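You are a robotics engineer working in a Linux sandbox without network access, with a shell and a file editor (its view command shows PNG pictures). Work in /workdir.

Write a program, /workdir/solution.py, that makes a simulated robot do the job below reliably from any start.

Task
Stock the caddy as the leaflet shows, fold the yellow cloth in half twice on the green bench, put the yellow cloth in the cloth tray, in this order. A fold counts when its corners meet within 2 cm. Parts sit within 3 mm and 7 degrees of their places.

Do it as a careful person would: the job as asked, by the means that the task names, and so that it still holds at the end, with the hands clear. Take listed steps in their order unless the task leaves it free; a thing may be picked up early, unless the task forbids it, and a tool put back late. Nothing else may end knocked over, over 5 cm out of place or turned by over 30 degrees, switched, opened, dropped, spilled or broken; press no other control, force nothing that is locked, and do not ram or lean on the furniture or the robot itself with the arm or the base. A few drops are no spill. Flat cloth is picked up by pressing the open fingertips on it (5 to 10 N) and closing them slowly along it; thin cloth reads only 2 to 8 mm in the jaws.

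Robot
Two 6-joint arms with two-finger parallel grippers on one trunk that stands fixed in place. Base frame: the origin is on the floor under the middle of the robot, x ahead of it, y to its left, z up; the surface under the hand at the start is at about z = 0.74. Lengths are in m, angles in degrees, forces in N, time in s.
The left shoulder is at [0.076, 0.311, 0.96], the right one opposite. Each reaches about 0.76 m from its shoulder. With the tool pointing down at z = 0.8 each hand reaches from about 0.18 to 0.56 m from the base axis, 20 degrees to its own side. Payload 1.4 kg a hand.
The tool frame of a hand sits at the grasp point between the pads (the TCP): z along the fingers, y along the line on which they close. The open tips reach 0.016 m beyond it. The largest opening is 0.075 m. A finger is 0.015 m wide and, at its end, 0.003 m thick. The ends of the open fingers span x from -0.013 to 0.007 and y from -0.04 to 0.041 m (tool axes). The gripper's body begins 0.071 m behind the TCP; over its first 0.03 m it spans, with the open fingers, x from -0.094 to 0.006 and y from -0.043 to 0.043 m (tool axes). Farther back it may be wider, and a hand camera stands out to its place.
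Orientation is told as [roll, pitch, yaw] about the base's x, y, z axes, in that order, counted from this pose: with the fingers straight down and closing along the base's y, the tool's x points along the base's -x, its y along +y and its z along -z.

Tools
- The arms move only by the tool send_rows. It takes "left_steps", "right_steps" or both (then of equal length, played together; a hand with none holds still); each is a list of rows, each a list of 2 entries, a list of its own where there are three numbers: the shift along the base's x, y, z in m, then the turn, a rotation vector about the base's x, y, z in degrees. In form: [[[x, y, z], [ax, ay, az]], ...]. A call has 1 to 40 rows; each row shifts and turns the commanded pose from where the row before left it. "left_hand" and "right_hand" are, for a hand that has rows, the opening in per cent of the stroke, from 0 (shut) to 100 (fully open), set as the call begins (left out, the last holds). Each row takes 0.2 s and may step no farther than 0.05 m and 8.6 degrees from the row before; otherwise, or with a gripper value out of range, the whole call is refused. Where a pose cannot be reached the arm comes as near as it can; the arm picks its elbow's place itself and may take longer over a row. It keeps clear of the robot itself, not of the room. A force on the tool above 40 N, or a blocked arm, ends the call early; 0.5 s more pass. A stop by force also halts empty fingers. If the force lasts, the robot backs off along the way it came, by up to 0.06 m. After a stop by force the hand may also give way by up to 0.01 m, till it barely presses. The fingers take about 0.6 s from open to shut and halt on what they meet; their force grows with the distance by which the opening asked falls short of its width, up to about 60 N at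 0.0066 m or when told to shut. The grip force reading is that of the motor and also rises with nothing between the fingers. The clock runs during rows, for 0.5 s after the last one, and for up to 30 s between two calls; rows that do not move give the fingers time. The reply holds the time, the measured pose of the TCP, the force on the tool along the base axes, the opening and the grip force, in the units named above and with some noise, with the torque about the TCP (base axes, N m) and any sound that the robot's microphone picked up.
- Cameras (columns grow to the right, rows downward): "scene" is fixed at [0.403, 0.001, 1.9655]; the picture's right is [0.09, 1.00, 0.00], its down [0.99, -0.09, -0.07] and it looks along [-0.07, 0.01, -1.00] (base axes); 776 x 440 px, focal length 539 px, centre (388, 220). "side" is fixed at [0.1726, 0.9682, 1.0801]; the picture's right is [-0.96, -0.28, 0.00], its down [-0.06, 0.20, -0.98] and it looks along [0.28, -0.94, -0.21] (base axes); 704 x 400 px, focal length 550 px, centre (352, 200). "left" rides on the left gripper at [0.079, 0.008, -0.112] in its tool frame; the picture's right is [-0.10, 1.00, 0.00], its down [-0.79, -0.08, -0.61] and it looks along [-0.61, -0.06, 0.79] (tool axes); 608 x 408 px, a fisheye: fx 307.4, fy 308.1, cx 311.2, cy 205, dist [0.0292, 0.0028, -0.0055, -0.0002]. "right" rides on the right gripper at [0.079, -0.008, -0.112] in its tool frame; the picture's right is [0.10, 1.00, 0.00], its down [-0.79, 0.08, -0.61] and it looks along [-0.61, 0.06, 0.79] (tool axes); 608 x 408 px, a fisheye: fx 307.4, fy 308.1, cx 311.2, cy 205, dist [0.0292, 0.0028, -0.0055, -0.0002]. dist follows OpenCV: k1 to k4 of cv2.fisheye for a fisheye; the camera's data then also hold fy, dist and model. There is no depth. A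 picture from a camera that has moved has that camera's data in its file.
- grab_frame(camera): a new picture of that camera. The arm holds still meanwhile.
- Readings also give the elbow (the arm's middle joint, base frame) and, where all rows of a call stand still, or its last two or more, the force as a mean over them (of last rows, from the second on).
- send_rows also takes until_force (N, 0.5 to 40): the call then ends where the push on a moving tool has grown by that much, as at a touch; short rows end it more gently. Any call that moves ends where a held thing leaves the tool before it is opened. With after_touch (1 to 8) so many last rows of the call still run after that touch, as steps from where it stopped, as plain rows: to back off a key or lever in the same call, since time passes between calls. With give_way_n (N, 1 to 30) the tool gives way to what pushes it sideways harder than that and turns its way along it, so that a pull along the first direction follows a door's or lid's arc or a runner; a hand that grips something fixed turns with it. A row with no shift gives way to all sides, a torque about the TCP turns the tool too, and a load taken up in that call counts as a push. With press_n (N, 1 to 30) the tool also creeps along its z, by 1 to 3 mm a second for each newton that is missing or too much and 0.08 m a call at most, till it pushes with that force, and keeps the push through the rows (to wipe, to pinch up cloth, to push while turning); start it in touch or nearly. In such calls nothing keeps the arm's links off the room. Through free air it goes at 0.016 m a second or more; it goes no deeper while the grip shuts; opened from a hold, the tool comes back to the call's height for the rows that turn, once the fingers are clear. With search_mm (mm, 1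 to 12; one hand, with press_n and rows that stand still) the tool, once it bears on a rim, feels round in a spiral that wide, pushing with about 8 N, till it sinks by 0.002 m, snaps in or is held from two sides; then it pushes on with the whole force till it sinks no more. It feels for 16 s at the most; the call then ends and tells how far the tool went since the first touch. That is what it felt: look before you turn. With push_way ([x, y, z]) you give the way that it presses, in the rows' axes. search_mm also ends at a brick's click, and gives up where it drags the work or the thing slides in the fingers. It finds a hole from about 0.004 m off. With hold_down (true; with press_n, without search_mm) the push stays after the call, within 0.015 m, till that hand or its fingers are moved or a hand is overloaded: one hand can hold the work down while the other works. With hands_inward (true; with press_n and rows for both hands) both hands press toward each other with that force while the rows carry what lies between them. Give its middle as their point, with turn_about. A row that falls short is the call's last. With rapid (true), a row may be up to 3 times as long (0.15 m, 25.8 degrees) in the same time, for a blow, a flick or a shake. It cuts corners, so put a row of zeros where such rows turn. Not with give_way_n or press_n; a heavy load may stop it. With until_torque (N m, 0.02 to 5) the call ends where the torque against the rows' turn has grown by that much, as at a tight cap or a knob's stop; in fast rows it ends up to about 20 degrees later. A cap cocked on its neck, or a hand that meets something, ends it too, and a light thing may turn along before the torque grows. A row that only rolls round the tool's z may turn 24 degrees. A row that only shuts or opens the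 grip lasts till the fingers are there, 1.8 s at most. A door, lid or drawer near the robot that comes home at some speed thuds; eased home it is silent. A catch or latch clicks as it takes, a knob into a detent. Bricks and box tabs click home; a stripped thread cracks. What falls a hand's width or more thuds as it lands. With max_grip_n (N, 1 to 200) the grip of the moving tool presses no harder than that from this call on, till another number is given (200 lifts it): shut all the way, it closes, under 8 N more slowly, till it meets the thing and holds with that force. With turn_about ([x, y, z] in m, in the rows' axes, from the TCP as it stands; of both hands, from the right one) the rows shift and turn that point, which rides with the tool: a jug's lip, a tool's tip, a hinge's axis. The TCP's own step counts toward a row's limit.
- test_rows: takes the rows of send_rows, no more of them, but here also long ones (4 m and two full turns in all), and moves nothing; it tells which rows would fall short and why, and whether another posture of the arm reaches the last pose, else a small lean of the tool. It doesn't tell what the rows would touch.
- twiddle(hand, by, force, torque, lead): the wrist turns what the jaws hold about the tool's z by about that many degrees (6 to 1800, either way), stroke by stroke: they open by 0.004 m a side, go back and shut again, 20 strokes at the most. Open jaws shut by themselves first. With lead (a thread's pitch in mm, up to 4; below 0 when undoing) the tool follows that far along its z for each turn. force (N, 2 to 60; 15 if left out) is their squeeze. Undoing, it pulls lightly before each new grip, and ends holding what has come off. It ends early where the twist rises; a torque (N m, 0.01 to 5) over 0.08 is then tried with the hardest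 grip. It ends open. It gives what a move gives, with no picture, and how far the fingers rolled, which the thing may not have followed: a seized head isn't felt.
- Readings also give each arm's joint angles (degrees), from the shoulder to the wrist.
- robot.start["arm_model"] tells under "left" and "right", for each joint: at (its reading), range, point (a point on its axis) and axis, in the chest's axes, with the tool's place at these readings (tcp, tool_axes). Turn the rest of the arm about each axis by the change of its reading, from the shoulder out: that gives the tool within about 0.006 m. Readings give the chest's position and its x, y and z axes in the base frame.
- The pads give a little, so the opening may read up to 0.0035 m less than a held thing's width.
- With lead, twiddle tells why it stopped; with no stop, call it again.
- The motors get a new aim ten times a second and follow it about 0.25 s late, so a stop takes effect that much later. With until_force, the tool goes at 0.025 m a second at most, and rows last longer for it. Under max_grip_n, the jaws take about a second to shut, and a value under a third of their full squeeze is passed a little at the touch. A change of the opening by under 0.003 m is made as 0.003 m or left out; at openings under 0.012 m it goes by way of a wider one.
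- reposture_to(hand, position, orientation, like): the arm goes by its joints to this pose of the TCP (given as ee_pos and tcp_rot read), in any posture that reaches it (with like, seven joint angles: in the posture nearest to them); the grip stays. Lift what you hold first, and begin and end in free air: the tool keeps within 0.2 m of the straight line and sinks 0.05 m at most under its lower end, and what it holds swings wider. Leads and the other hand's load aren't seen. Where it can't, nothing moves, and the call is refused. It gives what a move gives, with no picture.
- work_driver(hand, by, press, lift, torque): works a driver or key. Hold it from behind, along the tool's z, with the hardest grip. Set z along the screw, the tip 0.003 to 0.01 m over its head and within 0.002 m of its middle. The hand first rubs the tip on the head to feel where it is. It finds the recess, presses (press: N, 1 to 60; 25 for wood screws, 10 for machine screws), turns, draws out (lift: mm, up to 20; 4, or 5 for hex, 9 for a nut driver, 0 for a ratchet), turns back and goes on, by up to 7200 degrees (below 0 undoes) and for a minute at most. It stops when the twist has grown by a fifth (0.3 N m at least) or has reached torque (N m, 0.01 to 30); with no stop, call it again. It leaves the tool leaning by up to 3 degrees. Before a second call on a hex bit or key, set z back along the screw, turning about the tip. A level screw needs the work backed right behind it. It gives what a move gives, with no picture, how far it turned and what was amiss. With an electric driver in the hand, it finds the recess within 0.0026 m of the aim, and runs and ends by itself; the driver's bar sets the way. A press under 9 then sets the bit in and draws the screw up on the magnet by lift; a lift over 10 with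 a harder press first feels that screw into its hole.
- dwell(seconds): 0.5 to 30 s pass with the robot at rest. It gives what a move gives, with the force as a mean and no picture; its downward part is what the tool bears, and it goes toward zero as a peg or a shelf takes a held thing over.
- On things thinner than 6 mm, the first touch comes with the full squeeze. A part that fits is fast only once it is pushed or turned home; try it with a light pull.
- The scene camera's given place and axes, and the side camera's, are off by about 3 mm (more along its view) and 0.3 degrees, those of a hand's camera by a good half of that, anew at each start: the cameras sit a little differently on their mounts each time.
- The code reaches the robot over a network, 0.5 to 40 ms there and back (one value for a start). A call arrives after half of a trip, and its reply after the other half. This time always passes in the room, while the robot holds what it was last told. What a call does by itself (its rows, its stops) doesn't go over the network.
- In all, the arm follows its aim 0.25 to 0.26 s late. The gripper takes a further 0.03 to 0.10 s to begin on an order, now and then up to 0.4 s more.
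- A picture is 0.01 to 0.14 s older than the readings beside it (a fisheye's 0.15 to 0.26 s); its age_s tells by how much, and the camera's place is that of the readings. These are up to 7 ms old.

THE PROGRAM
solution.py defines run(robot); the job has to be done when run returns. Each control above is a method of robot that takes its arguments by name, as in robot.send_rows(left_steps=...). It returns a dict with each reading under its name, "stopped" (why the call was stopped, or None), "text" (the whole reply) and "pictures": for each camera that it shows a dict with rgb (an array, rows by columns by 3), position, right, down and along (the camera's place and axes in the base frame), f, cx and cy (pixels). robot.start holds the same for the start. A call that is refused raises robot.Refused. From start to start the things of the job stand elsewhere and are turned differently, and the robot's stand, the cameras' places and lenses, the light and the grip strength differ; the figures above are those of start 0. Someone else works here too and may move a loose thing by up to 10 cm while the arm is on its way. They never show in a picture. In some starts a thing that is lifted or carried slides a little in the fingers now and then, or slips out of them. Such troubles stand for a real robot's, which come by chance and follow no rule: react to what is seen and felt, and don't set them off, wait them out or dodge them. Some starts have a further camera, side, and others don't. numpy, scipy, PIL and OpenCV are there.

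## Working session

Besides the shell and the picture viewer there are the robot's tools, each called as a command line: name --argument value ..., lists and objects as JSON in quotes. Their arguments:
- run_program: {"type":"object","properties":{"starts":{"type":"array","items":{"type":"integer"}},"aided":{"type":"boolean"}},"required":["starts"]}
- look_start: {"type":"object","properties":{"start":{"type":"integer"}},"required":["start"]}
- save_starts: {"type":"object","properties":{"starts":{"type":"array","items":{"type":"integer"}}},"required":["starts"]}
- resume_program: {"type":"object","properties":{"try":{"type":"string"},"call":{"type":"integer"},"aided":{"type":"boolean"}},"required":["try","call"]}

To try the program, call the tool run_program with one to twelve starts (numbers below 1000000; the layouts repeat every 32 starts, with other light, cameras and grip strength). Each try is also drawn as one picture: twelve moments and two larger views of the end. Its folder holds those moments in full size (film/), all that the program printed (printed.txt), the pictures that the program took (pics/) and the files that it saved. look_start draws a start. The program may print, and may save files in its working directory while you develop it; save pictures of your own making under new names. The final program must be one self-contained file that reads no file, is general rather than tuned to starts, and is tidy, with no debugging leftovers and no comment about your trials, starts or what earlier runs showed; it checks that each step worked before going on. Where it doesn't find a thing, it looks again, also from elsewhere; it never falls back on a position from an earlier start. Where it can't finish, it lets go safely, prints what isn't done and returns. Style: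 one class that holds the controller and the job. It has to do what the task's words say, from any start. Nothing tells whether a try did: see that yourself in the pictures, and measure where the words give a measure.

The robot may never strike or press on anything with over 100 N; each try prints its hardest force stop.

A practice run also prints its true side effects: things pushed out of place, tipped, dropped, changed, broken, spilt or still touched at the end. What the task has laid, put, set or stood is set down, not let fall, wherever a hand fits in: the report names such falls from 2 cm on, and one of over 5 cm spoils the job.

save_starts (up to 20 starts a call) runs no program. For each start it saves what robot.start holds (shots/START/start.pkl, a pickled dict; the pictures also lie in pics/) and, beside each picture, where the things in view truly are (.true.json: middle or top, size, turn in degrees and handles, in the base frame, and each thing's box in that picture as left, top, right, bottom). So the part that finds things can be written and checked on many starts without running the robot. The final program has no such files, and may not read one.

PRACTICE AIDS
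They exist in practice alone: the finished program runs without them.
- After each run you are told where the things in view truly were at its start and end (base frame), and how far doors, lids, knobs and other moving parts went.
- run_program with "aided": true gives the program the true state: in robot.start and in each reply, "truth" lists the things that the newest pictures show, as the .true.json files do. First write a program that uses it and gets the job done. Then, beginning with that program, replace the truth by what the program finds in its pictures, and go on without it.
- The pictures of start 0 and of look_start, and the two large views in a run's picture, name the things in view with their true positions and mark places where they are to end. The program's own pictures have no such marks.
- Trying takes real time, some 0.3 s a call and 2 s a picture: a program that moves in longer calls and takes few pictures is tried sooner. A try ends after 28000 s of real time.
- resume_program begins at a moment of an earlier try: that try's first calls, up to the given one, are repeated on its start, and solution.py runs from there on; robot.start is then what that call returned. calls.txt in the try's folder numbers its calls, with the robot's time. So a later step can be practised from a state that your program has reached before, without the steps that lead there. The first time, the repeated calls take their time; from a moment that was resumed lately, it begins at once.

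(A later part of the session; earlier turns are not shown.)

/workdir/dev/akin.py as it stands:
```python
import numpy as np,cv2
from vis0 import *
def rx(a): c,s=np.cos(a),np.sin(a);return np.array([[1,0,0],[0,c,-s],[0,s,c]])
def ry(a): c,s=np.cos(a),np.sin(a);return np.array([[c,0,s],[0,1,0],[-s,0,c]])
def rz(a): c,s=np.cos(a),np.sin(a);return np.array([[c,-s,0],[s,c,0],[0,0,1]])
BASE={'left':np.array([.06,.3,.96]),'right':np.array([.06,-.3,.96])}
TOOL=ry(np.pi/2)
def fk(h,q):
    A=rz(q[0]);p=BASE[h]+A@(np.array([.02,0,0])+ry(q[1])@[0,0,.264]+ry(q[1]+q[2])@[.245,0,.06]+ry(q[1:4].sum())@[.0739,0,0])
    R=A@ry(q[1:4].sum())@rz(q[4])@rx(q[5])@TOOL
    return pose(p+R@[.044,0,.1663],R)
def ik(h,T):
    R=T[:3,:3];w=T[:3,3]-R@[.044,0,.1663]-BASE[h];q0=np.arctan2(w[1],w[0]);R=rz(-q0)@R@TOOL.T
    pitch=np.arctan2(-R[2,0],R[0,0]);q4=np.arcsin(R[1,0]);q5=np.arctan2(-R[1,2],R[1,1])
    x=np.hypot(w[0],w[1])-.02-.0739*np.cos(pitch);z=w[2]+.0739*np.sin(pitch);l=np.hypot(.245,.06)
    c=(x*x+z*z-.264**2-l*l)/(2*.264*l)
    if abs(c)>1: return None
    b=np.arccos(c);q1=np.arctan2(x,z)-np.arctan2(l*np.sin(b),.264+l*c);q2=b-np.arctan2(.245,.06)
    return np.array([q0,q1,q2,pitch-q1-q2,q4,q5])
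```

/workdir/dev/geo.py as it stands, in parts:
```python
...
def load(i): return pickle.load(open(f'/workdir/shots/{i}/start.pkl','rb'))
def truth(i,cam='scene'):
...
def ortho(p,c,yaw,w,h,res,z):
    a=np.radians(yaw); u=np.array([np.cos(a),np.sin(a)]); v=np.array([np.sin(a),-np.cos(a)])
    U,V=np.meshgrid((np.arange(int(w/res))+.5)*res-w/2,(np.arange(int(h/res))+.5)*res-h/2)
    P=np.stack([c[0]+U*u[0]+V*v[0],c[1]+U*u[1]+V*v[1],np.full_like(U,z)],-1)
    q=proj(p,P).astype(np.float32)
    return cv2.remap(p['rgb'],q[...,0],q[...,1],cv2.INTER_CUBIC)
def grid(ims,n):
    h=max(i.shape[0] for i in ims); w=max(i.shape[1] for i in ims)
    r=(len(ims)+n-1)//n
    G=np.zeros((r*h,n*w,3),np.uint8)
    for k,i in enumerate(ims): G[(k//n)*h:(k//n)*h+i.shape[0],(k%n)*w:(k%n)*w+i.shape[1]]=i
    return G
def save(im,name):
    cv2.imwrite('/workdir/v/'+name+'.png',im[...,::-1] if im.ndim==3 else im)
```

```bash
cd /workdir; cat dev/models0.py; cat dev/expbase.py; cat dev/e2.py; cat dev/geo.py
```

```text
from vis0 import *
CAD=dict(t=8,h=34,hx=98,hy=64,w=3,x0=-66,y0=32,r0=23.5,x1=0,y1=32,r1=18,x2=60,y2=32,a2=12,b2=28,x3=-66,y3=-32,r3=11,x4=0,y4=-32,r4=13,x5=60,y5=-32,r5=21)
def caddy(c):
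    m=[solid([(0,0),(0,c['t'])],half=(c['hx'],c['hy']))]
    for i in range(6):
        at=(c['x%d'%i],c['y%d'%i])
        if i==2: m.append(solid([(c['w'],c['t']),(c['w'],c['h'])],at,half=(c['a2'],c['b2']),bore=0))
        else: r=c['r%d'%i];m.append(solid([(r+c['w'],c['t']),(r+c['w'],c['h'])],at,bore=r))
    return m
ITEM={'blue tissue pack':dict(a=10,b=26,h=70),
'red air blower':dict(r0=17,z1=8,r=21.5,z2=50,r3=17,z3=63,r4=7,z4=73,r5=5.5,r6=2,h=115),
'dropper bottle':dict(r0=15,r=16,z1=25,z2=50,z3=53,r4=8,z4=64,r5=9.5,z5=78,r6=5,h=95),
'purple inspection torch':dict(r=9,z1=53,r1=11,h=70),
'swab tube':dict(r=11,z1=64,r1=12,h=78),
'finger cot jar':dict(r=19,z1=48,r1=20,h=60)}
def item(n,c):
    c=NS(**c)
    if n=='blue tissue pack': return [solid([(0,0),(0,c.h)],half=(c.a,c.b))]
    if n=='red air blower': return [solid([(c.r0,0),(c.r,c.z1),(c.r,c.z2),(c.r3,c.z3),(c.r4,c.z4)],marks=()),solid([(c.r5,c.z4),(c.r6,c.h)],marks=(0,))]
    if n=='dropper bottle': return [solid([(c.r0,0),(c.r,2),(c.r,c.z1),(c.r,c.z2),(c.r,c.z3),(c.r4,c.z4)],marks=(2,3)),solid([(c.r5,c.z4),(c.r5,c.z5)],marks=(0,)),solid([(c.r6,c.z5),(c.r6,c.h)],marks=())]
    return [solid([(c.r,0),(c.r,c.z1)],marks=()),solid([(c.r1,c.z1),(c.r1,c.h)])]
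def fmask(cam,shape=(408,608)):
    m=np.zeros(shape,np.uint8)
    polys=[[(228,165),(240,165),(250,200),(250,345),(180,350),(125,300),(180,215)],[(385,150),(400,150),(500,240),(525,295),(470,360),(400,345),(385,200)],[(315,295),(470,280),(470,408),(180,408),(180,335),(315,330)]]
    for p in polys:
        p=np.array(p)
        if cam=='right': p=np.c_[622-p[:,0],p[:,1]]
        cv2.fillPoly(m,[p.astype(np.int32)],1)
    return cv2.dilate(m,np.ones((7,7),np.uint8))
def usable(v,uv,mask):
    h,w=v.rgb.shape[:2];ok=(uv[:,0]>4)&(uv[:,0]<w-5)&(uv[:,1]>4)&(uv[:,1]<h-5)
    if mask is not None:
        q=np.clip(uv.astype(int),0,[w-1,h-1]);ok&=(mask[q[:,1],q[:,0]]==0)&(np.linalg.norm(uv-v.c,axis=1)<340)
    return ok
def visible_edges(v,bodies,mask,px=5):
    Ps=[];Ds=[];eye=v.T[:3,3]
    for m,T in bodies:
        P,D,_=edges(m,apply(inv(T),eye),px*np.linalg.norm(eye-T[:3,3])/v.f[0]);Ps.append(apply(T,P));Ds.append(D@T[:3,:3].T)
    P=np.concatenate(Ps);D=np.concatenate(Ds);ok=usable(v,project(v,P),mask);P=P[ok];D=D[ok]
    ok=~hidden(P,eye,bodies);return P[ok],D[ok]
def fit_cam(v,bodies,mask,R=36):
    P,D=visible_edges(v,bodies,mask);uv,n=normals(v,P,D)
    if R:
        o,sc=shift_search(v,uv,n,R);v.T=v.T@pose(R=turn((o[1]/v.f[1],-o[0]/v.f[0],0)))
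    for sig in ([5,4,3,2,1.5,1] if R else [1.5,1]):
        if sig in(5,3,1.5):P,D=visible_edges(v,bodies,mask)
        uv,n=normals(v,P,D);s,g=profiles(v,uv,n,10);Q=apply(inv(v.T),P)
        J=np.stack([((pix(v,apply(inv(pose(e[:3],turn(e[3:]))),Q))-uv)*n).sum(1)/1e-5 for e in 1e-5*np.eye(6)],1)
        x=np.zeros(6)
        for it in range(4):
            o,w=peaks(s,g,J@x,sig);H=(J.T*w)@J+np.diag([1/.02**2]*3+[1/.1**2]*3);x=np.linalg.solve(H,(J.T*w)@o)
        v.T=v.T@pose(x[:3],turn(x[3:]))
    return w.mean(),np.sqrt(np.average((o-J@x)**2,weights=w)),len(P)
def overlay(v,bodies,mask,k=2):
    P,D=visible_edges(v,bodies,mask);im=cv2.resize((255*(v.rgb/255.)**.7).astype(np.uint8),None,fx=k,fy=k,interpolation=cv2.INTER_CUBIC)
    for u in project(v,P): cv2.circle(im,tuple(np.round((u+.5)*k-.5).astype(int)),1,(0,255,255),-1)
    return im
import numpy as np, time, pickle
from scipy.spatial.transform import Rotation as Rot
np.set_printoptions(precision=4,suppress=True,linewidth=200)
class X:
    def __init__(s,robot):
        s.robot=robot; st=robot.start; s.last=st
        s.arm={h:Arm(st,h) for h in ['left','right']}
        s.cmd={h:[np.array(st[h+'_ee_pos']),rpy(st[h+'_tcp_rot'])] for h in ['left','right']}
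        s.log=[('start',None,st)]; s.truth=st.get('truth')
    def pose(s,h): return np.array(s.last[h+'_ee_pos']),rpy(s.last[h+'_tcp_rot'])
    def q(s,h): return np.radians(np.array(s.last[h+'_joint angles'])[[0,1,3,4,5,6]])
    def sync(s,h): s.cmd[h]=list(s.pose(h))
    def ori(s,h,p,tilt,spin=0):
        b=np.array([.06,.3 if h=='left' else -.3]); az=np.arctan2(p[1]-b[1],p[0]-b[0])
        return rv([0,0,az])@rv([0,-np.radians(tilt),0])@rv([0,0,np.radians(spin)])@R0
    def go(s,goals,hand={},hold=0,step=0.035,tag='',**kw):
        n=1;D={}
        for h,(p,R) in goals.items():
            p0,Ra=s.cmd[h];d=np.array(p)-p0;w=np.degrees(Rot.from_matrix(R@Ra.T).as_rotvec())
            q,e=s.arm[h].ik(np.array(p),R,s.q(h))
            if e>5e-4: print('UNREACHABLE',h,p,e,np.degrees(q));return None
            n=max(n,int(np.ceil(max(np.linalg.norm(d)/step,np.linalg.norm(w)/7.5))));D[h]=d,w
        for h,(d,w) in D.items():
            kw[h+'_steps']=[[list(d/n),list(w/n)]]*n+[[[0,0,0],[0,0,0]]]*hold
            s.cmd[h]=[np.array(goals[h][0],float),goals[h][1]]
        for h,v in hand.items(): kw[h+'_hand']=v
        t=time.time();r=s.last=s.robot.send_rows(**kw)
        s.log.append(('go',dict(cmd={h:list(v) for h,v in s.cmd.items()},kw=kw,tag=tag),r))
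        for h in goals:
            p,R=s.pose(h)
            print(tag,h,'n',n,'wall %.1f t %.1f'%(time.time()-t,r['time']),p,'err',(1000*(p-s.cmd[h][0])).round(1),np.degrees(Rot.from_matrix(R@s.cmd[h][1].T).as_rotvec()).round(1),'F',r[h+'_ft_force'],'gap',r[h+'_finger_gap'],r[h+'_grip_force'],r['stopped'] or '')
        return r
    def pic(s,c,tag=''):
        r=s.robot.grab_frame(camera=c); s.truth=r.get('truth',s.truth)
        s.log.append(('pic',dict(cam=c,tag=tag,last=s.last),r));return r['pictures'][c]
    def thing(s,name): return [t for t in s.truth if t['name']==name][0]
    def dump(s): pickle.dump(s.log,open('log.pkl','wb'))
    DEL={'left':np.radians([-0.7,0.8,-2.1,2.2,-1.45,0]),'right':np.radians([0.1,-2.1,2.1,-0.7,-0.4,0])}
    def tocmd(s,h,p,R):
        q,e=s.arm[h].ik(np.array(p),R,s.q(h))
        if e>5e-4: print('UNREACH true',h,p,e)
        return s.arm[h].fk(q-s.DEL[h])
    def true(s,h):
        p,R=s.pose(h);q,_=s.arm[h].ik(p,R,s.q(h));return s.arm[h].fk(q+s.DEL[h])
    def tgo(s,goals,**kw): return s.go({h:s.tocmd(h,*g) for h,g in goals.items()},**kw)
    def still(s,hs,n=2,hand={},tag='',**kw):
        for h in hs: kw[h+'_steps']=[[[0,0,0],[0,0,0]]]*n
        for h,v in hand.items(): kw[h+'_hand']=v
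        t=time.time();t0=s.last.get('time');r=s.last=s.robot.send_rows(**kw);s.log.append(('still',dict(kw=kw,tag=tag),r))
        for h in hs: print(tag,h,'wall %.1f dt %.1f'%(time.time()-t,r['time']-t0),'true',s.true(h)[0],'F',r[h+'_ft_force'],'gap',r[h+'_finger_gap'],r[h+'_grip_force'],r['stopped'] or '')
        extra=[l for l in r['text'].split('\n') if not l.startswith(('left','right','chest','time'))]
        if extra: print('   ',extra)
        return r
    def cloth(s,tag=''):
        s.pic('side',tag);s.pic('scene',tag);t=s.thing('yellow cloth');print('CLOTH',tag,t['own_corners'],t['top_z'],t.get('lies_open'));return np.array(t['own_corners'])
def yo(yaw,tilt): return rv([0,0,np.radians(yaw)])@rv([0,-np.radians(tilt),0])@R0
def run(robot):
    x=X(robot)
    try:
        A,B,C,D=np.array(x.thing('yellow cloth')['own_corners'])
        ex=(C+D-A-B);ex/=np.linalg.norm(ex);ey=np.array([-ex[1],ex[0],0]);yaw=np.degrees(np.arctan2(ex[1],ex[0]))
        up=np.array([0,0,1.]);g={'right':C-.015*ex+.03*ey,'left':D-.015*ex-.03*ey}
        O={'right':yo(yaw,15),'left':yo(yaw-20,28)}
        H=['left','right']
        x.tgo({h:(g[h]+.17*up-.04*ex,O[h]) for h in H},hand={h:55 for h in H})
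        x.tgo({h:(g[h]+.03*up,O[h]) for h in H})
        x.pic('right');x.pic('left')
        for h in H:
            x.still([h],8,press_n=6,push_way=[0,0,-1],tag='press')
            x.pic(h)
            x.still([h],10,press_n=6,push_way=[0,0,-1],hand={h:0},max_grip_n=6,tag='close')
            x.still([h],2,hand={h:0},max_grip_n=200,tag='firm')
            x.pic(h);x.sync(h)
        x.cloth('pinched')
        x.tgo({h:(g[h]+.06*up-.02*ex,O[h]) for h in H},tag='lift',step=.015)
        x.cloth('lift');x.pic('right');x.pic('left')
        t={'right':B+.01*ex+.02*ey,'left':A+.01*ex-.02*ey}
        for f,z in [(.25,.10),(.5,.12),(.75,.09),(.92,.05),(1,.028)]:
            x.tgo({h:(g[h]+(t[h]-g[h])*f+z*up,O[h]) for h in H},tag='arc',step=.015)
            if f in(.5,1): x.cloth('arc')
        x.pic('right');x.pic('left')
        x.still(H,3,hand={h:50 for h in H})
        x.tgo({h:(t[h]+.12*up-.02*ex,O[h]) for h in H},tag='up')
        x.cloth('done');x.pic('right');x.pic('left')
    finally: x.dump()
import numpy as np,cv2,json,pickle
def load(i): return pickle.load(open(f'/workdir/shots/{i}/start.pkl','rb'))
def truth(i,cam='scene'):
    out={}
    for c in ['left','right','side','scene']:
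        try: t=json.load(open(f'/workdir/shots/{i}/pics/000_{c}.true.json'))
        except Exception: continue
        for th in t['things']:
            if th['name']=='cloth tray' and 'top' not in th: continue
            out[th['name']]=th
    return out
def proj(p,P):
    P=np.asarray(P,float); d=P-p['position']
    x=d@p['right'];y=d@p['down'];z=d@p['along']
    if p.get('model')=='fisheye':
        r=np.hypot(x,y); th=np.arctan2(r,z); k=p['dist']; t2=th*th
        td=th*(1+t2*(k[0]+t2*(k[1]+t2*(k[2]+t2*k[3]))))
        s=td/np.maximum(r,1e-12)
        return np.stack([p['f']*x*s+p['cx'],p['fy']*y*s+p['cy']],-1)
    return np.stack([p['f']*x/z+p['cx'],p['f']*y/z+p['cy']],-1)
def ortho(p,c,yaw,w,h,res,z):
    a=np.radians(yaw); u=np.array([np.cos(a),np.sin(a)]); v=np.array([np.sin(a),-np.cos(a)])
    U,V=np.meshgrid((np.arange(int(w/res))+.5)*res-w/2,(np.arange(int(h/res))+.5)*res-h/2)
    P=np.stack([c[0]+U*u[0]+V*v[0],c[1]+U*u[1]+V*v[1],np.full_like(U,z)],-1)
    q=proj(p,P).astype(np.float32)
    return cv2.remap(p['rgb'],q[...,0],q[...,1],cv2.INTER_CUBIC)
def grid(ims,n):
    h=max(i.shape[0] for i in ims); w=max(i.shape[1] for i in ims)
    r=(len(ims)+n-1)//n
    G=np.zeros((r*h,n*w,3),np.uint8)
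    for k,i in enumerate(ims): G[(k//n)*h:(k//n)*h+i.shape[0],(k%n)*w:(k%n)*w+i.shape[1]]=i
    return G
def save(im,name):
    cv2.imwrite('/workdir/v/'+name+'.png',im[...,::-1] if im.ndim==3 else im)
```

View /workdir/start0/pics/000_scene.png

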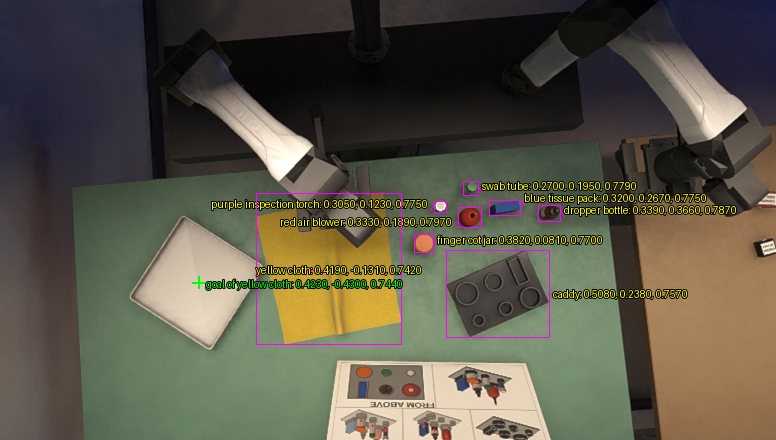

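View /workdir/start0/pics/000_left.png

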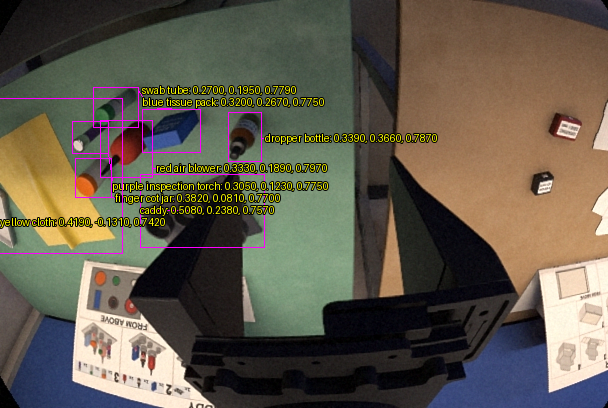

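```bash
cd /workdir; cat shots/0/pics/000_scene.true.json | python3 -c "
import json,sys
t=json.load(sys.stdin)
for k,v in t.items():
    if k!='things': print(k,v)
for x in t['things']: print(x)
"; cat dev/armfit2.py; cat dev/ba.py; cat dev/col.py; ls runs/006_start0 runs/006_start0/*| head -80; ls v
```

```text
time_s 0.0
{'name': 'caddy', 'centre': [0.508, 0.238, 0.757], 'size': [0.196, 0.128, 0.034], 'yaw': 108.0, 'tilt': 0, 'foot_top_z': [0.74, 0.774], 'box': [446, 250, 549, 337]}
{'name': 'blue tissue pack', 'centre': [0.32, 0.267, 0.775], 'size': [0.02, 0.052, 0.07], 'yaw': -176.0, 'tilt': 0, 'foot_top_z': [0.74, 0.81], 'box': [489, 200, 520, 215]}
{'name': 'red air blower', 'centre': [0.333, 0.189, 0.797], 'size': [0.043, 0.043, 0.115], 'yaw': 102.0, 'tilt': 0, 'foot_top_z': [0.74, 0.855], 'box': [458, 207, 481, 227]}
{'name': 'dropper bottle', 'centre': [0.339, 0.366, 0.787], 'size': [0.032, 0.032, 0.095], 'yaw': -124.0, 'tilt': 0, 'foot_top_z': [0.74, 0.835], 'box': [538, 205, 560, 221]}
{'name': 'purple inspection torch', 'centre': [0.305, 0.123, 0.775], 'size': [0.022, 0.022, 0.07], 'yaw': 41.0, 'tilt': 0, 'foot_top_z': [0.74, 0.81], 'box': [434, 201, 446, 212]}
{'name': 'swab tube', 'centre': [0.27, 0.195, 0.779], 'size': [0.024, 0.024, 0.078], 'yaw': -106.0, 'tilt': 0, 'foot_top_z': [0.74, 0.818], 'box': [463, 181, 478, 195]}
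{'name': 'finger cot jar', 'centre': [0.382, 0.081, 0.77], 'size': [0.04, 0.04, 0.06], 'yaw': 83.0, 'tilt': 0, 'foot_top_z': [0.74, 0.8], 'box': [414, 234, 433, 252]}
{'name': 'yellow cloth', 'centre': [0.419, -0.131, 0.742], 'corners': [[0.257, 0.002, 0.741], [0.287, -0.293, 0.741], [0.579, -0.248, 0.741], [0.553, 0.018, 0.741]], 'top_z': 0.765, 'own_corners': [[0.257, 0.002, 0.741], [0.287, -0.293, 0.741], [0.579, -0.248, 0.741], [0.553, 0.018, 0.741]], 'lies_open': 0.95, 'box': [256, 193, 401, 344]}
{'name': 'green bench', 'top': [0.58, -0.1, 0.74], 'size': [1.21, 0.79], 'yaw': 90.0}
{'name': 'cloth tray', 'top': [0.423, -0.43, 0.744], 'size': [0.208, 0.208], 'yaw': 53.0}
from akin import *;import pickle
from kin import rpy
np.set_printoptions(precision=2,suppress=True,linewidth=200,formatter={'float':lambda x:'%6.2f'%x})
V,PAR=pickle.load(open('V1.pkl','rb'))
log=pickle.load(open('../runs/005_start0/log.pkl','rb'))
def twist(A,B): return np.r_[A[:3,3]-B[:3,3],Rot.from_matrix(A[:3,:3]@B[:3,:3].T).as_rotvec()]
h='left';S={};link=None;mx=0
for k,m,r in log:
    if k in('go','start'):
        T=pose(r[h+'_ee_pos'],rpy(r[h+'_tcp_rot']));q=ik(h,T);hw=np.radians(.35)
        mx=max(mx,np.abs(np.degrees(q)*[-1,1,1,1,1,-1]+[0,0,90,0,90,0]-np.array(r[h+'_joint angles'])[[0,1,3,4,5,6]]).max())
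        link=q if link is None else np.clip(link,q-hw,q+hw);S[r['time']]=(link-q)/hw
print('ik vs readings',mx)
def grav(q):
    T=fk(h,q);com=apply(T,np.array([-.035,0,-.1]));out=[]
    for i in range(6):
        d=np.zeros(6);d[i]=1e-4;out.append(-(apply(fk(h,q+d),np.array([-.035,0,-.1]))-com)[2]/1e-4)
    return np.array(out)
rows=[];ys=[]
for v in V:
    if v.cam!=h: continue
    tool=pose(v.last[h+'_ee_pos'],rpy(v.last[h+'_tcp_rot']));tt=v.T@inv(v.T0)@tool;q=ik(h,tool)
    J=np.stack([twist(fk(h,q+1e-5*e),tool)/1e-5 for e in np.eye(6)],1)
    M=np.stack([twist(tool@pose(1e-5*e[:3],turn(1e-5*e[3:])),tool)/1e-5 for e in np.eye(6)],1)
    rows.append(np.c_[J,J*S[v.last['time']],J*grav(q),M,np.eye(6)[:,:3]]);ys.append(twist(tt,tool))
A=np.concatenate(rows);y=np.concatenate(ys);w=np.tile([1/.0007]*3+[1/.002]*3,len(rows))
d=np.radians(1)
for name,sg in [('off',[2*d]*6+[0]*6+[0]*6+[0]*6+[.002]*3),('off+play',[2*d]*6+[.5*d]*6+[0]*6+[0]*6+[.002]*3),('off+play+mount',[2*d]*6+[.5*d]*6+[0]*6+[.002]*3+[.2*d]*3+[.002]*3),('all',[2*d]*6+[.5*d]*6+[3*d]*4+[10*d]*2+[.002]*3+[.2*d]*3+[.002]*3)]:
    sg=np.maximum(sg,1e-9);x=np.linalg.solve((A.T*w**2)@A+np.diag(1/sg**2),(A.T*w**2)@y);e=(y-A@x).reshape(-1,6)
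    print(name,'rms mm',1000*e[:,:3].std(0),'deg',np.degrees(e[:,3:].std(0)));print('   off',np.degrees(x[:6]),'play',np.degrees(x[6:12]),'sag',np.degrees(x[12:18]),'\n   mount',1000*x[18:21],np.degrees(x[21:24]),'base',1000*x[24:])
from models0 import *; import geo,pickle,time,copy,sys
np.set_printoptions(precision=2,suppress=True,linewidth=200)
V=pickle.load(open('V0.pkl','rb'))[:26]
tr=geo.truth(0)
PAR={'caddy':dict(CAD),**{n:dict(c) for n,c in ITEM.items()}}
for n in PAR: PAR[n].update(X=tr[n]['centre'][0]*1000,Y=tr[n]['centre'][1]*1000,A=tr[n]['yaw'])
P0=copy.deepcopy(PAR)
def body(n,c): return (caddy(c) if n=='caddy' else item(n,c)),flat(c['X']/1000,c['Y']/1000,np.radians(c['A']))
keys=[(n,k) for n in PAR for k in PAR[n]]
def sig(n,k):
    if k in 'XY': return .3
    if k=='A': return .3
    if n=='caddy' and k in('hx','hy','h'): return .15
    if k=='h': return .3
    return 2.
for rnd,sg in enumerate([3,2,1.5,1.2,1,1]):
    bodies=[body(n,c) for n,c in PAR.items()]
    N=len(keys);H=np.diag([1/sig(*k)**2 for k in keys]);b=np.array([(P0[n][k]-PAR[n][k])/sig(n,k)**2 for n,k in keys]);st=[];res=[]
    for v in V:
        eye=v.T[:3,3];Js=[];os_=[];ws=[]
        for n,c in PAR.items():
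            m,T=body(n,c);cnt={};step=4*np.linalg.norm(eye-T[:3,3])/v.f[0]
            P,D,K=edges(m,apply(inv(T),eye),step,cnt);P=apply(T,P);D=D@T[:3,:3].T
            ok=usable(v,project(v,P),v.mask);ok[ok]=~hidden(P[ok],eye,bodies)
            if ok.sum()<5: continue
            P=P[ok];D=D[ok];K=[k for k,o in zip(K,ok) if o];uv,nn=normals(v,P,D);s,g=profiles(v,uv,nn,8);o,w=peaks(s,g,np.zeros(len(P)),sg)
            J=np.zeros((len(P),N+6));Q=apply(inv(v.T),P)
            J[:,N:]=np.stack([((pix(v,apply(inv(pose(e[:3],turn(e[3:]))),Q))-uv)*nn).sum(1)/1e-5 for e in 1e-5*np.eye(6)],1)
            for k in c:
                c2=dict(c);c2[k]+=.01;m2,T2=body(n,c2);P2,_,K2=edges(m2,apply(inv(T2),eye),step,cnt);d=dict(zip(K2,apply(T2,P2)))
                P2=np.array([d.get(kk,p) for kk,p in zip(K,P)]);J[:,keys.index((n,k))]=((project(v,P2)-uv)*nn).sum(1)/.01
            Js.append(J);os_.append(o);ws.append(w)
        J=np.concatenate(Js);o=np.concatenate(os_);w=np.concatenate(ws)*.3;res.append(np.sqrt(np.average(o*o,weights=w)))
        A=(J.T*w)@J;g=(J.T*w)@o;C=inv(A[N:,N:]);H+=A[:N,:N]-A[:N,N:]@C@A[N:,:N];b+=g[:N]-A[:N,N:]@C@g[N:];st.append((C,A[N:,:N],g[N:]))
    x=np.linalg.solve(H,b)
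    for (n,k),d in zip(keys,x): PAR[n][k]+=d
    for v,(C,B,g) in zip(V,st): e=C@(g-B@x);v.T=v.T@pose(e[:3],turn(e[3:]))
    print(rnd,np.mean(res))
for n in PAR: print(n,{k:round(float(v),1) for k,v in PAR[n].items()})
pickle.dump((V,PAR),open('V1.pkl','wb'))
bodies=[body(n,c) for n,c in PAR.items()]
geo.save(geo.grid([overlay(V[3],bodies,V[3].mask,3)[:800,400:1500]],1),'a')
from models0 import *; import geo,pickle
V,PAR=pickle.load(open('V1.pkl','rb'))
PARTS={'blue tissue pack':[('blue',3,67),('bluetop',70,70)],'red air blower':[('red',8,68),('black',80,95)],'dropper bottle':[('brown',5,22),('label',28,48),('brown',53,60),('black',66,76)],'purple inspection torch':[('purple',5,50),('metal',56,68),('lens',70,70)],'swab tube':[('clear',5,30),('label',40,60),('cap',66,76),('captop',78,78)],'finger cot jar':[('jar',5,45),('orange',52,58),('orange',60,60)]}
S={};rng=np.random.default_rng(0);REF=[]
for i in range(32):
    s=geo.load(i);tr=geo.truth(i)
    B={n:((caddy(c) if n=='caddy' else item(n,c)),flat(*tr[n]['centre'][:2],np.radians(tr[n]['yaw']))) for n,c in PAR.items()};bodies=list(B.values())
    for cam in ['scene','left','right']:
        v=view_of(s['pictures'][cam]);mask=None if cam=='scene' else fmask(cam)
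        try: res=fit_cam(v,bodies,mask,R=36 if cam!='scene' else 8)
        except Exception: continue
        if res[0]<.55 or res[2]<100: continue
        L=np.log(cv2.GaussianBlur(v.rgb.astype(np.float32),(0,0),.8)+8);F=np.stack([L[...,0]-L[...,1],L[...,2]-L[...,1],L.mean(2)],-1)
        g=(F[...,0]<-.12)&(F[...,1]<0)&(F[...,2]>3.5);ref=np.median(F[g],0);REF.append(ref)
        w=cv2.GaussianBlur(g.astype(np.float32),(0,0),25)+1e-3;loc=(cv2.GaussianBlur(g*F[...,2],(0,0),25)+1e-3*ref[2])/w
        F=F-ref;F[...,2]+=ref[2]-loc
        def add(lab,P):
            uv=project(v,P);ok=usable(v,uv,mask)
            for d in np.r_[np.eye(3),-np.eye(3)][:1]: ok&=~hidden(P,v.T[:3,3],bodies)
            if ok.sum()>2: S.setdefault(lab,[]).append(sample(F,uv[ok][None])[0])
        for n,parts in PARTS.items():
            m,T=B[n];e=apply(inv(T),v.T[:3,3]);phi=np.arctan2(e[1],e[0])
            for lab,z0,z1 in parts:
                z=rng.uniform(z0,z1,30)/1000;a=phi+rng.uniform(-.7,.7,30);r=np.linspace(0,.03,120)
                Q=np.stack([r*np.cos(a)[:,None],r*np.sin(a)[:,None],z[:,None]-3e-4*(z0==z1)-3e-4+0*r],-1);R=r[(distance(m,Q)<0).sum(1)]
                if z0==z1: R=R*rng.uniform(0,.55,30);a=rng.uniform(0,6.3,30)
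                elif np.hypot(*e[:2])<.35*e[2]: continue
                add(lab,apply(T,np.c_[R*np.cos(a),R*np.sin(a),z+2e-4]))
        add('caddy',apply(B['caddy'][1],np.c_[rng.uniform(-.09,.09,60),rng.uniform(-.055,.055,60),[.0115]*60]))
        t=tr['cloth tray'];add('tray',apply(flat(*t['top'][:2],np.radians(t['yaw'])),np.c_[rng.uniform(-.09,.09,(60,2)),[.004]*60]))
        add('cloth',np.array(tr['yellow cloth']['centre'])+np.c_[rng.uniform(-.1,.1,(60,2)),[0]*60])
        S.setdefault('bench',[]).append(F[g][::300])
np.set_printoptions(precision=2,suppress=True)
REF=np.array(REF);print(len(REF),'ref',np.percentile(REF,[0,5,50,95,100],axis=0).T)
im=np.full((700,1000,3),255,np.uint8)
for k,(lab,l) in enumerate(S.items()):
    X=np.concatenate(l);p=np.percentile(X,[10,50,90],axis=0);print('%8s'%lab,len(l),p[:,0],p[:,1],p[:,2])
    c=tuple(int(x) for x in cv2.cvtColor(np.uint8([[[k*37%180,255,200]]]),cv2.COLOR_HSV2RGB)[0,0])
    for x in X[rng.choice(len(X),400)]: cv2.circle(im,(int(300+x[0]*300),int(350-x[1]*250)),1,c,-1)
    cv2.putText(im,lab,(int(300+p[1,0]*300),int(350-p[1,1]*250)),0,.5,(0,0,0),1)
geo.save(im,'a')
runs/006_start0/calls.txt
runs/006_start0/film.png
runs/006_start0/log.pkl
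runs/006_start0/printed.txt
runs/006_start0/solution.py

runs/006_start0:
calls.txt
film
film.png
log.pkl
pics
printed.txt
solution.py

runs/006_start0/film:
00_0s.png
01_5s.png
02_12s.png
03_12s.png
04_21s.png
05_22s.png
06_23s.png
07_26s.png
08_30s.png
09_30s.png
10_32s.png
11_32s.png

runs/006_start0/pics:
000_left.json
000_left.png
000_right.json
000_right.png
000_scene.json
000_scene.png
000_side.json
000_side.png
004_right.json
004_right.png
005_left.json
005_left.png
007_left.json
007_left.png
011_left.json
011_left.png
013_right.json
013_right.png
017_right.json
017_right.png
018_side.json
018_side.png
019_scene.json
019_scene.png
021_side.json
021_side.png
022_scene.json
022_scene.png
023_right.json
023_right.png
024_left.json
024_left.png
027_side.json
027_side.png
028_scene.json
028_scene.png
032_side.json
032_side.png
033_scene.json
033_scene.png
034_right.json
034_right.png
035_left.json
035_left.png
038_side.json
038_side.png
039_scene.json
039_scene.png
040_right.json
040_right.png
a.png
b.png
caddies.png
scene0.png
scene1.png
scene2.png
scene3.png
sides.png
```

```bash
cd /workdir; cat runs/006_start0/printed.txt | cut -c1-260; cat dev/show.py; cd dev; python3 - <<'E'
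import cv2,geo,numpy as np
P='/workdir/runs/006_start0/pics/'
ims=[cv2.imread(P+n+'.png')[...,::-1] for n in ['023_right','024_left','034_right','040_right']]
geo.save(geo.grid(ims,2),'a')
E
```

```text
 left n 16 wall 3.4 t 3.8 [ 0.5032 -0.0174  0.9116] err [2. 3. 2.] [-0.4 -0.4 -0.3] F [-2.2, 2.1, 0.3] gap 0.041 0.1 
 right n 16 wall 3.4 t 3.8 [ 0.524  -0.2232  0.9062] err [-1.5  1.9  2. ] [-0.2  0.1 -0.2] F [-9.7, -2.3, -1.3] gap 0.041 0.2 
 left n 5 wall 1.5 t 5.3 [ 0.535  -0.0155  0.7716] err [-5.1  0.5  1.3] [0.6 0.4 0.2] F [-6.7, 4.2, 1.3] gap 0.041 0.0 
 right n 5 wall 1.5 t 5.3 [ 0.5613 -0.2197  0.7674] err [-1.7  1.8  5.1] [-0.2  0.1 -0.4] F [-9.2, -1.4, 1.9] gap 0.041 0.0 
press left wall 3.8 dt 2.2 true [ 0.5447 -0.0185  0.7643] F [-2.3, 1.5, 3.5] gap 0.041 0.1 
close left wall 13.2 dt 5.0 true [ 0.5583 -0.0274  0.7629] F [-3.3, 1.3, 8.3] gap 0.0029 8.9 
firm left wall 4.1 dt 0.9 true [ 0.5586 -0.0275  0.7629] F [-2.3, 1.1, 8.8] gap 0.0022 60.0 
press right wall 6.7 dt 2.2 true [ 0.5647 -0.2174  0.766 ] F [-3.1, 0.3, 3.4] gap 0.041 0.0 
close right wall 20.1 dt 5.1 true [ 0.5725 -0.217   0.7652] F [-3.0, 0.3, 8.8] gap 0.0024 23.9 
firm right wall 4.1 dt 1.0 true [ 0.5725 -0.217   0.7652] F [-2.8, -0.2, 9.1] gap 0.0024 23.8 
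CLOTH pinched [[0.288, 0.016, 0.741], [0.294, -0.282, 0.741], [0.588, -0.248, 0.741], [0.57, -0.013, 0.741]] 0.755 0.94
lift left n 4 wall 5.8 t 23.1 [ 0.5173 -0.0203  0.7652] err [ -2.6  -2.6 -34.9] [-0.6  1.4 -0.3] F [7.1, -7.2, -0.6] gap 0.0022 60.2 
lift right n 4 wall 5.8 t 23.1 [ 0.54   -0.215   0.7589] err [ -4.2   8.3 -34.2] [1.6 1.1 0.7] F [8.9, 4.0, -1.2] gap 0.0024 24.1 
CLOTH lift [[0.27, 0.014, 0.741], [0.287, -0.282, 0.741], [0.552, -0.241, 0.741], [0.529, -0.004, 0.741]] 0.767 0.87
arc left n 5 wall 6.3 t 24.8 [ 0.4602 -0.0223  0.8014] err [-11.2  -6.8 -38.2] [-1.2  3.  -0.9] F [5.1, -7.3, -2.0] gap 0.0022 60.1 
arc right n 5 wall 6.3 t 24.8 [ 0.486  -0.2197  0.7992] err [-13.2  14.3 -35.5] [2.7 3.3 1. ] F [2.4, 3.7, -0.3] gap 0.0024 25.2 
arc left n 5 wall 4.8 t 26.3 [ 0.3938 -0.0303  0.8238] err [ -9.3 -15.1 -35.4] [-3.3  3.1 -1.2] F [3.9, -7.4, 0.0] gap 0.0022 60.4 
arc right n 5 wall 4.8 t 26.3 [ 0.4221 -0.2293  0.8233] err [-11.9  17.5 -33.6] [3.6 3.3 1. ] F [4.8, 5.4, -0.5] gap 0.0024 24.6 
CLOTH arc [[0.269, 0.014, 0.741], [0.287, -0.282, 0.741], [0.437, -0.236, 0.781], [0.402, -0.023, 0.786]] 0.82 0.52
arc left n 5 wall 5.6 t 28.0 [ 0.3275 -0.0387  0.7983] err [ -7.3 -24.1 -31. ] [-5.3  2.8 -1.1] F [3.0, -7.7, -1.3] gap 0.0022 59.9 
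arc right n 5 wall 5.6 t 28.0 [ 0.3555 -0.2398  0.7967] err [-12.5  20.  -31.8] [4.6 3.2 0.7] F [4.2, 6.6, -2.6] gap 0.0024 25.2 
arc left n 5 wall 2.9 t 29.0 [ 0.315  -0.0406  0.7895] err [ 26.4 -26.5  -0.5] [-5.7  2.8 -1.1] F [2.7, -7.5, -0.3] gap 0.0022 59.9 
arc right n 5 wall 2.9 t 29.0 [ 0.3393 -0.2425  0.7815] err [16.5 26.2 -7.4] [4.8 3.  0.7] F [2.5, 6.7, -1.7] gap 0.0024 25.3 
arc left n 3 wall 2.1 t 29.7 [ 0.3144 -0.0412  0.789 ] err [ 47.5 -27.3  20.5] [-5.7  2.7 -1.1] F [2.2, -6.9, -0.7] gap 0.0022 59.8 
arc right n 3 wall 2.1 t 29.7 [ 0.3347 -0.243   0.7753] err [33.2 29.9  8.6] [5.  2.5 0.6] F [3.2, 6.8, -1.6] gap 0.0024 25.7 
CLOTH arc [[0.269, 0.014, 0.741], [0.287, -0.282, 0.741], [0.355, -0.252, 0.744], [0.326, -0.032, 0.754]] 0.779 0.46
 left wall 4.6 dt 1.5 true [ 0.3044 -0.0119  0.7783] F [-0.4, -1.1, -0.5] gap 0.0372 0.1 
 right wall 4.6 dt 1.5 true [ 0.3294 -0.2619  0.7775] F [1.7, 0.7, 0.4] gap 0.0374 0.2 
up left n 3 wall 2.6 t 31.9 [ 0.3022 -0.0095  0.7771] err [ 54.4   7.4 -81.4] [ 1.3  4.5 -0. ] F [-0.2, -1.7, -1.1] gap 0.0372 0.0 
up right n 3 wall 2.6 t 31.9 [ 0.3226 -0.2648  0.8026] err [ 40.9  10.1 -59.7] [0.3 3.4 0.1] F [0.7, 1.4, -1.7] gap 0.0374 0.1 
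CLOTH done [[0.268, 0.014, 0.741], [0.287, -0.282, 0.741], [0.354, -0.264, 0.744], [0.334, -0.011, 0.743]] 0.762 0.47
import sys,glob
from geo import *
def pics(run):
    d=glob.glob('/workdir/runs/%03d_*'%int(run))[0]
    return [(m['cam'],m['tag'],r['pictures'][m['cam']],r.get('truth')) for k,m,r in pickle.load(open(d+'/log.pkl','rb')) if k=='pic']
def crop(c,p,tr,w=400,h=300):
    im=p['rgb']
    if c in('left','right'): im=im[20:290,130:490]
    else:
        cl=[t for t in tr if t['name']=='yellow cloth']
        ctr=np.mean(cl[0]['own_corners'],0)*.5+np.array(cl[0]['centre'])*.5 if cl else np.array([.42,-.1,.75])
        if c=='scene': im=ortho(p,ctr,90,.48,.36,.0012,.742)
        else:
            u=proj(p,ctr+[0,0,.03]);s=p['f']*.42/np.linalg.norm(ctr-p['position']);im=cv2.getRectSubPix(im,(int(s),int(s*.75)),tuple(map(float,u)))
    return cv2.resize((255*(im/255.)**.8).astype(np.uint8),(w,h),interpolation=cv2.INTER_CUBIC)
if __name__=='__main__':
    P=pics(sys.argv[1]);idx=eval(sys.argv[2]) if len(sys.argv)>2 else range(len(P));ims=[]
    for i in idx:
        c,tag,p,tr=P[i];im=crop(c,p,tr,340,255);cv2.putText(im,'%d %s %s'%(i,c,tag),(3,14),0,.5,(0,255,255),1);ims.append(im)
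    save(grid(ims,4),'a')
```

View /workdir/v/a.png

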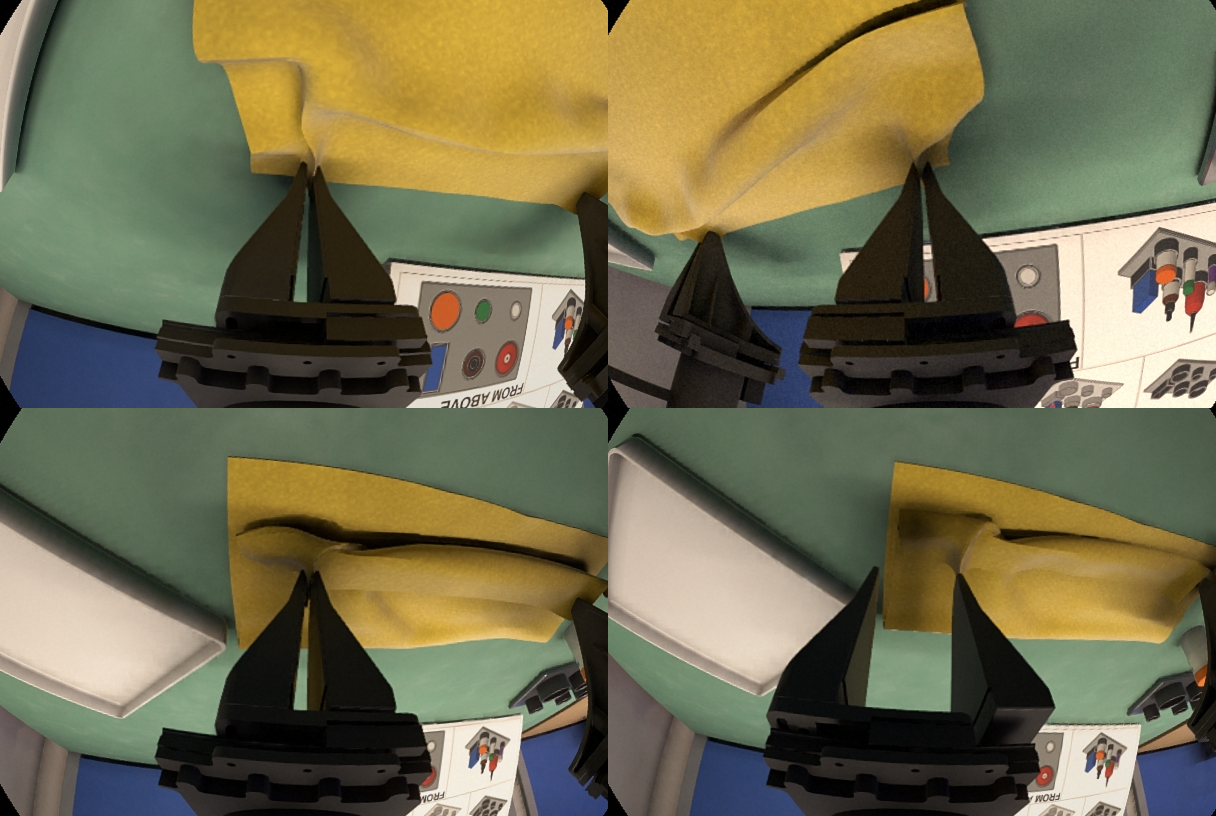

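```bash
cd /workdir/dev; python3 - <<'E'
import geo,numpy as np,cv2,pickle
np.set_printoptions(precision=3,suppress=True,linewidth=200)
ims=[];names=set()
for i in range(32):
    s=geo.load(i);t=geo.truth(i);names|=set(t)
    print(i,s['left_ee_pos'],s['right_ee_pos'],'cad',t['caddy']['centre'][:2],t['caddy']['yaw'],'cl',t['yellow cloth']['centre'][:2],'tray',t['cloth tray']['top'][:2],'bench',t['green bench']['top'][:2],t['green bench']['yaw'],t.get('caddy leaflet',''))
    ims.append(geo.ortho(s['pictures']['scene'],(.45,0),0,1.0,1.8,.006,.74).transpose(1,0,2))
print(names)
geo.save(geo.grid(ims[:28],4),'a')
V,PAR=pickle.load(open('V1.pkl','rb'))
for n in PAR: print(n,{k:round(float(v),1) for k,v in PAR[n].items()})
E
```

```text
0 [0.2565, 0.469, 1.0182] [0.2591, -0.082, 1.0142] cad [0.508, 0.238] 108.0 cl [0.419, -0.131] tray [0.423, -0.43] bench [0.58, -0.1] 90.0 
1 [0.1782, 0.5322, 0.9605] [0.2727, 0.0041, 0.9611] cad [0.55, 0.396] 105.0 cl [0.481, 0.053] tray [0.546, -0.315] bench [0.63, 0.05] 90.0 
2 [0.2908, 0.3447, 1.0319] [0.2721, 0.003, 0.9611] cad [0.548, 0.305] -89.0 cl [0.444, 0.034] tray [0.417, -0.247] bench [0.63, 0.05] 90.0 
3 [0.3283, 0.3936, 0.9606] [0.273, -0.0017, 0.9615] cad [0.551, 0.327] 92.0 cl [0.471, 0.031] tray [0.537, -0.242] bench [0.68, 0.05] 90.0 
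4 [0.3454, 0.3572, 0.9617] [0.2715, -0.0355, 0.9608] cad [0.514, 0.438] -3.0 cl [0.423, -0.01] tray [0.521, -0.318] bench [0.58, 0.0] 90.0 
5 [0.2959, 0.1535, 1.0171] [0.26, -0.0804, 0.9852] cad [0.607, 0.167] 38.0 cl [0.563, -0.16] tray [0.562, -0.51] bench [0.68, -0.15] 90.0 
6 [0.2543, 0.4715, 0.9599] [0.3124, -0.1216, 0.9608] cad [0.554, 0.204] 7.0 cl [0.501, -0.162] tray [0.411, -0.487] bench [0.63, -0.15] 90.0 
7 [0.2057, 0.6248, 0.962] [0.2718, 0.0058, 0.9616] cad [0.574, 0.314] 98.0 cl [0.488, 0.025] tray [0.421, -0.315] bench [0.63, 0.05] 90.0 
8 [0.2904, 0.1638, 1.0024] [0.3139, -0.1098, 0.961] cad [0.455, 0.276] 70.0 cl [0.395, -0.133] tray [0.405, -0.456] bench [0.58, -0.1] 90.0 
9 [0.3429, 0.3397, 0.9612] [0.2709, -0.0452, 0.9611] cad [0.565, 0.281] -87.0 cl [0.46, 0.0] tray [0.376, -0.277] bench [0.63, 0.0] 90.0 
10 [0.2449, 0.4828, 0.9599] [0.257, -0.0953, 0.9994] cad [0.67, 0.238] 75.0 cl [0.601, -0.083] tray [0.573, -0.418] bench [0.73, -0.05] 90.0 
11 [0.3055, 0.2483, 1.0058] [0.2715, -0.0161, 0.9613] cad [0.518, 0.249] 16.0 cl [0.367, -0.073] tray [0.447, -0.349] bench [0.58, -0.05] 90.0 
12 [0.2839, 0.2773, 0.9926] [0.2696, -0.0397, 0.9618] cad [0.574, 0.258] 13.0 cl [0.527, -0.049] tray [0.413, -0.336] bench [0.63, -0.05] 90.0 
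13 [0.3537, 0.1756, 0.9608] [0.3064, -0.1297, 0.9604] cad [0.528, 0.235] -67.0 cl [0.441, -0.143] tray [0.372, -0.493] bench [0.58, -0.15] 90.0 
14 [0.2411, 0.4868, 1.0215] [0.2677, -0.0727, 1.0145] cad [0.517, 0.257] -89.0 cl [0.404, -0.094] tray [0.527, -0.392] bench [0.63, -0.05] 90.0 
15 [0.2492, 0.4836, 0.9594] [0.259, -0.0901, 1.02] cad [0.591, 0.237] 64.0 cl [0.513, -0.1] tray [0.568, -0.429] bench [0.63, -0.1] 90.0 
16 [0.3032, 0.1394, 0.9609] [0.3181, -0.0987, 0.9617] cad [0.546, 0.163] -141.0 cl [0.495, -0.139] tray [0.576, -0.543] bench [0.63, -0.15] 90.0 
17 [0.2735, 0.1935, 1.0252] [0.2695, -0.0478, 0.9914] cad [0.53, 0.139] -10.0 cl [0.446, -0.147] tray [0.473, -0.38] bench [0.63, -0.1] 90.0 
18 [0.3065, 0.2868, 1.0054] [0.2715, -0.0107, 0.9612] cad [0.566, 0.393] 16.0 cl [0.512, -0.005] tray [0.452, -0.315] bench [0.63, 0.0] 90.0 
19 [0.2423, 0.6002, 0.9623] [0.2726, 0.0035, 0.9613] cad [0.698, 0.357] -88.0 cl [0.593, 0.027] tray [0.532, -0.316] bench [0.73, 0.05] 90.0 
20 [0.2369, 0.4951, 0.9629] [0.2691, -0.0502, 0.9607] cad [0.648, 0.258] 80.0 cl [0.474, -0.057] tray [0.527, -0.369] bench [0.68, -0.05] 90.0 
21 [0.2498, 0.5958, 0.9622] [0.269, -0.0169, 0.9612] cad [0.604, 0.347] -1.0 cl [0.517, -0.001] tray [0.565, -0.318] bench [0.73, 0.0] 90.0 
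22 [0.3514, 0.1819, 0.961] [0.2598, -0.0884, 0.9942] cad [0.57, 0.166] -22.0 cl [0.477, -0.114] tray [0.439, -0.457] bench [0.63, -0.1] 90.0 
23 [0.2464, 0.4836, 0.9825] [0.324, -0.0867, 0.9613] cad [0.671, 0.19] -86.0 cl [0.475, -0.105] tray [0.476, -0.46] bench [0.68, -0.1] 90.0 
24 [0.2229, 0.5013, 1.024] [0.2683, -0.057, 0.9959] cad [0.549, 0.287] 99.0 cl [0.56, -0.017] tray [0.46, -0.293] bench [0.68, 0.0] 90.0 
25 [0.2116, 0.6214, 0.9609] [0.2707, -0.0212, 0.9613] cad [0.514, 0.289] 0.0 cl [0.423, 0.031] tray [0.377, -0.269] bench [0.58, 0.05] 90.0 
26 [0.3571, 0.2866, 0.9595] [0.2698, -0.0447, 0.9596] cad [0.504, 0.213] -114.0 cl [0.488, -0.074] tray [0.424, -0.403] bench [0.63, -0.05] 90.0 {'name': 'caddy leaflet', 'centre': [0.73, 0.203, 0.873], 'size': [0.42, 0.193, 0.265], 'yaw': -88.0, 'tilt': 0, 'foot_top_z': [0.74, 1.005], 'box': [356, 0, 523, 157]}
27 [0.3136, 0.1155, 0.9837] [0.2989, -0.1466, 1.0119] cad [0.515, 0.069] 174.0 cl [0.41, -0.15] tray [0.423, -0.488] bench [0.58, -0.15] 90.0 
28 [0.3338, 0.2557, 1.026] [0.2676, -0.0721, 1.0118] cad [0.523, 0.144] 16.0 cl [0.46, -0.1] tray [0.47, -0.455] bench [0.63, -0.1] 90.0 
29 [0.2812, 0.5701, 0.9622] [0.2673, -0.0491, 0.9611] cad [0.534, 0.373] -53.0 cl [0.425, -0.063] tray [0.536, -0.376] bench [0.63, -0.05] 90.0 
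30 [0.2446, 0.4872, 0.9591] [0.3129, -0.1149, 0.9944] cad [0.586, 0.253] 161.0 cl [0.429, -0.078] tray [0.562, -0.362] bench [0.63, -0.05] 90.0 
31 [0.1584, 0.5412, 1.0071] [0.3054, -0.2998, 1.0068] cad [0.521, 0.476] 111.0 cl [0.388, 0.057] tray [0.358, -0.251] bench [0.58, 0.05] 90.0 
{'cloth tray', 'red grating case', 'purple inspection torch', 'finger cot jar', 'green bench', 'dropper bottle', 'red air blower', 'blue tissue pack', 'yellow cloth', 'swab tube', 'caddy', 'caddy leaflet'}
caddy {'t': 10.9, 'h': 33.3, 'hx': 97.7, 'hy': 63.4, 'w': 2.9, 'x0': -66.0, 'y0': 29.7, 'r0': 22.7, 'x1': -0.5, 'y1': 30.0, 'r1': 17.3, 'x2': 59.8, 'y2': 30.0, 'a2': 11.1, 'b2': 27.2, 'x3': -65.7, 'y3': -34.5, 'r3': 10.0, 'x4': -0.3, 'y4': -34.3, 'r4': 12.1, 'x5': 60.0, 'y5': -34.1, 'r5': 20.2, 'X': 508.8, 'Y': 238.3, 'A': 108.1}
blue tissue pack {'a': 9.8, 'b': 25.7, 'h': 70.0, 'X': 319.9, 'Y': 267.0, 'A': -176.0}
red air blower {'r0': 18.4, 'z1': 2.7, 'r': 21.2, 'z2': 50.7, 'r3': 18.7, 'z3': 62.8, 'r4': 7.8, 'z4': 74.6, 'r5': 5.4, 'r6': 1.7, 'h': 115.0, 'X': 332.7, 'Y': 188.9, 'A': 102.0}
dropper bottle {'r0': 14.1, 'r': 15.7, 'z1': 25.2, 'z2': 50.5, 'z3': 51.3, 'r4': 8.3, 'z4': 63.5, 'r5': 9.6, 'z5': 77.5, 'r6': 4.9, 'h': 94.9, 'X': 339.1, 'Y': 366.8, 'A': -124.0}
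purple inspection torch {'r': 8.4, 'z1': 53.6, 'r1': 10.2, 'h': 69.7, 'X': 304.8, 'Y': 122.8, 'A': 41.0}
swab tube {'r': 10.7, 'z1': 62.8, 'r1': 11.8, 'h': 77.9, 'X': 269.5, 'Y': 194.8, 'A': -106.0}
finger cot jar {'r': 18.7, 'z1': 49.0, 'r1': 19.7, 'h': 59.8, 'X': 382.1, 'Y': 80.5, 'A': 83.0}
```

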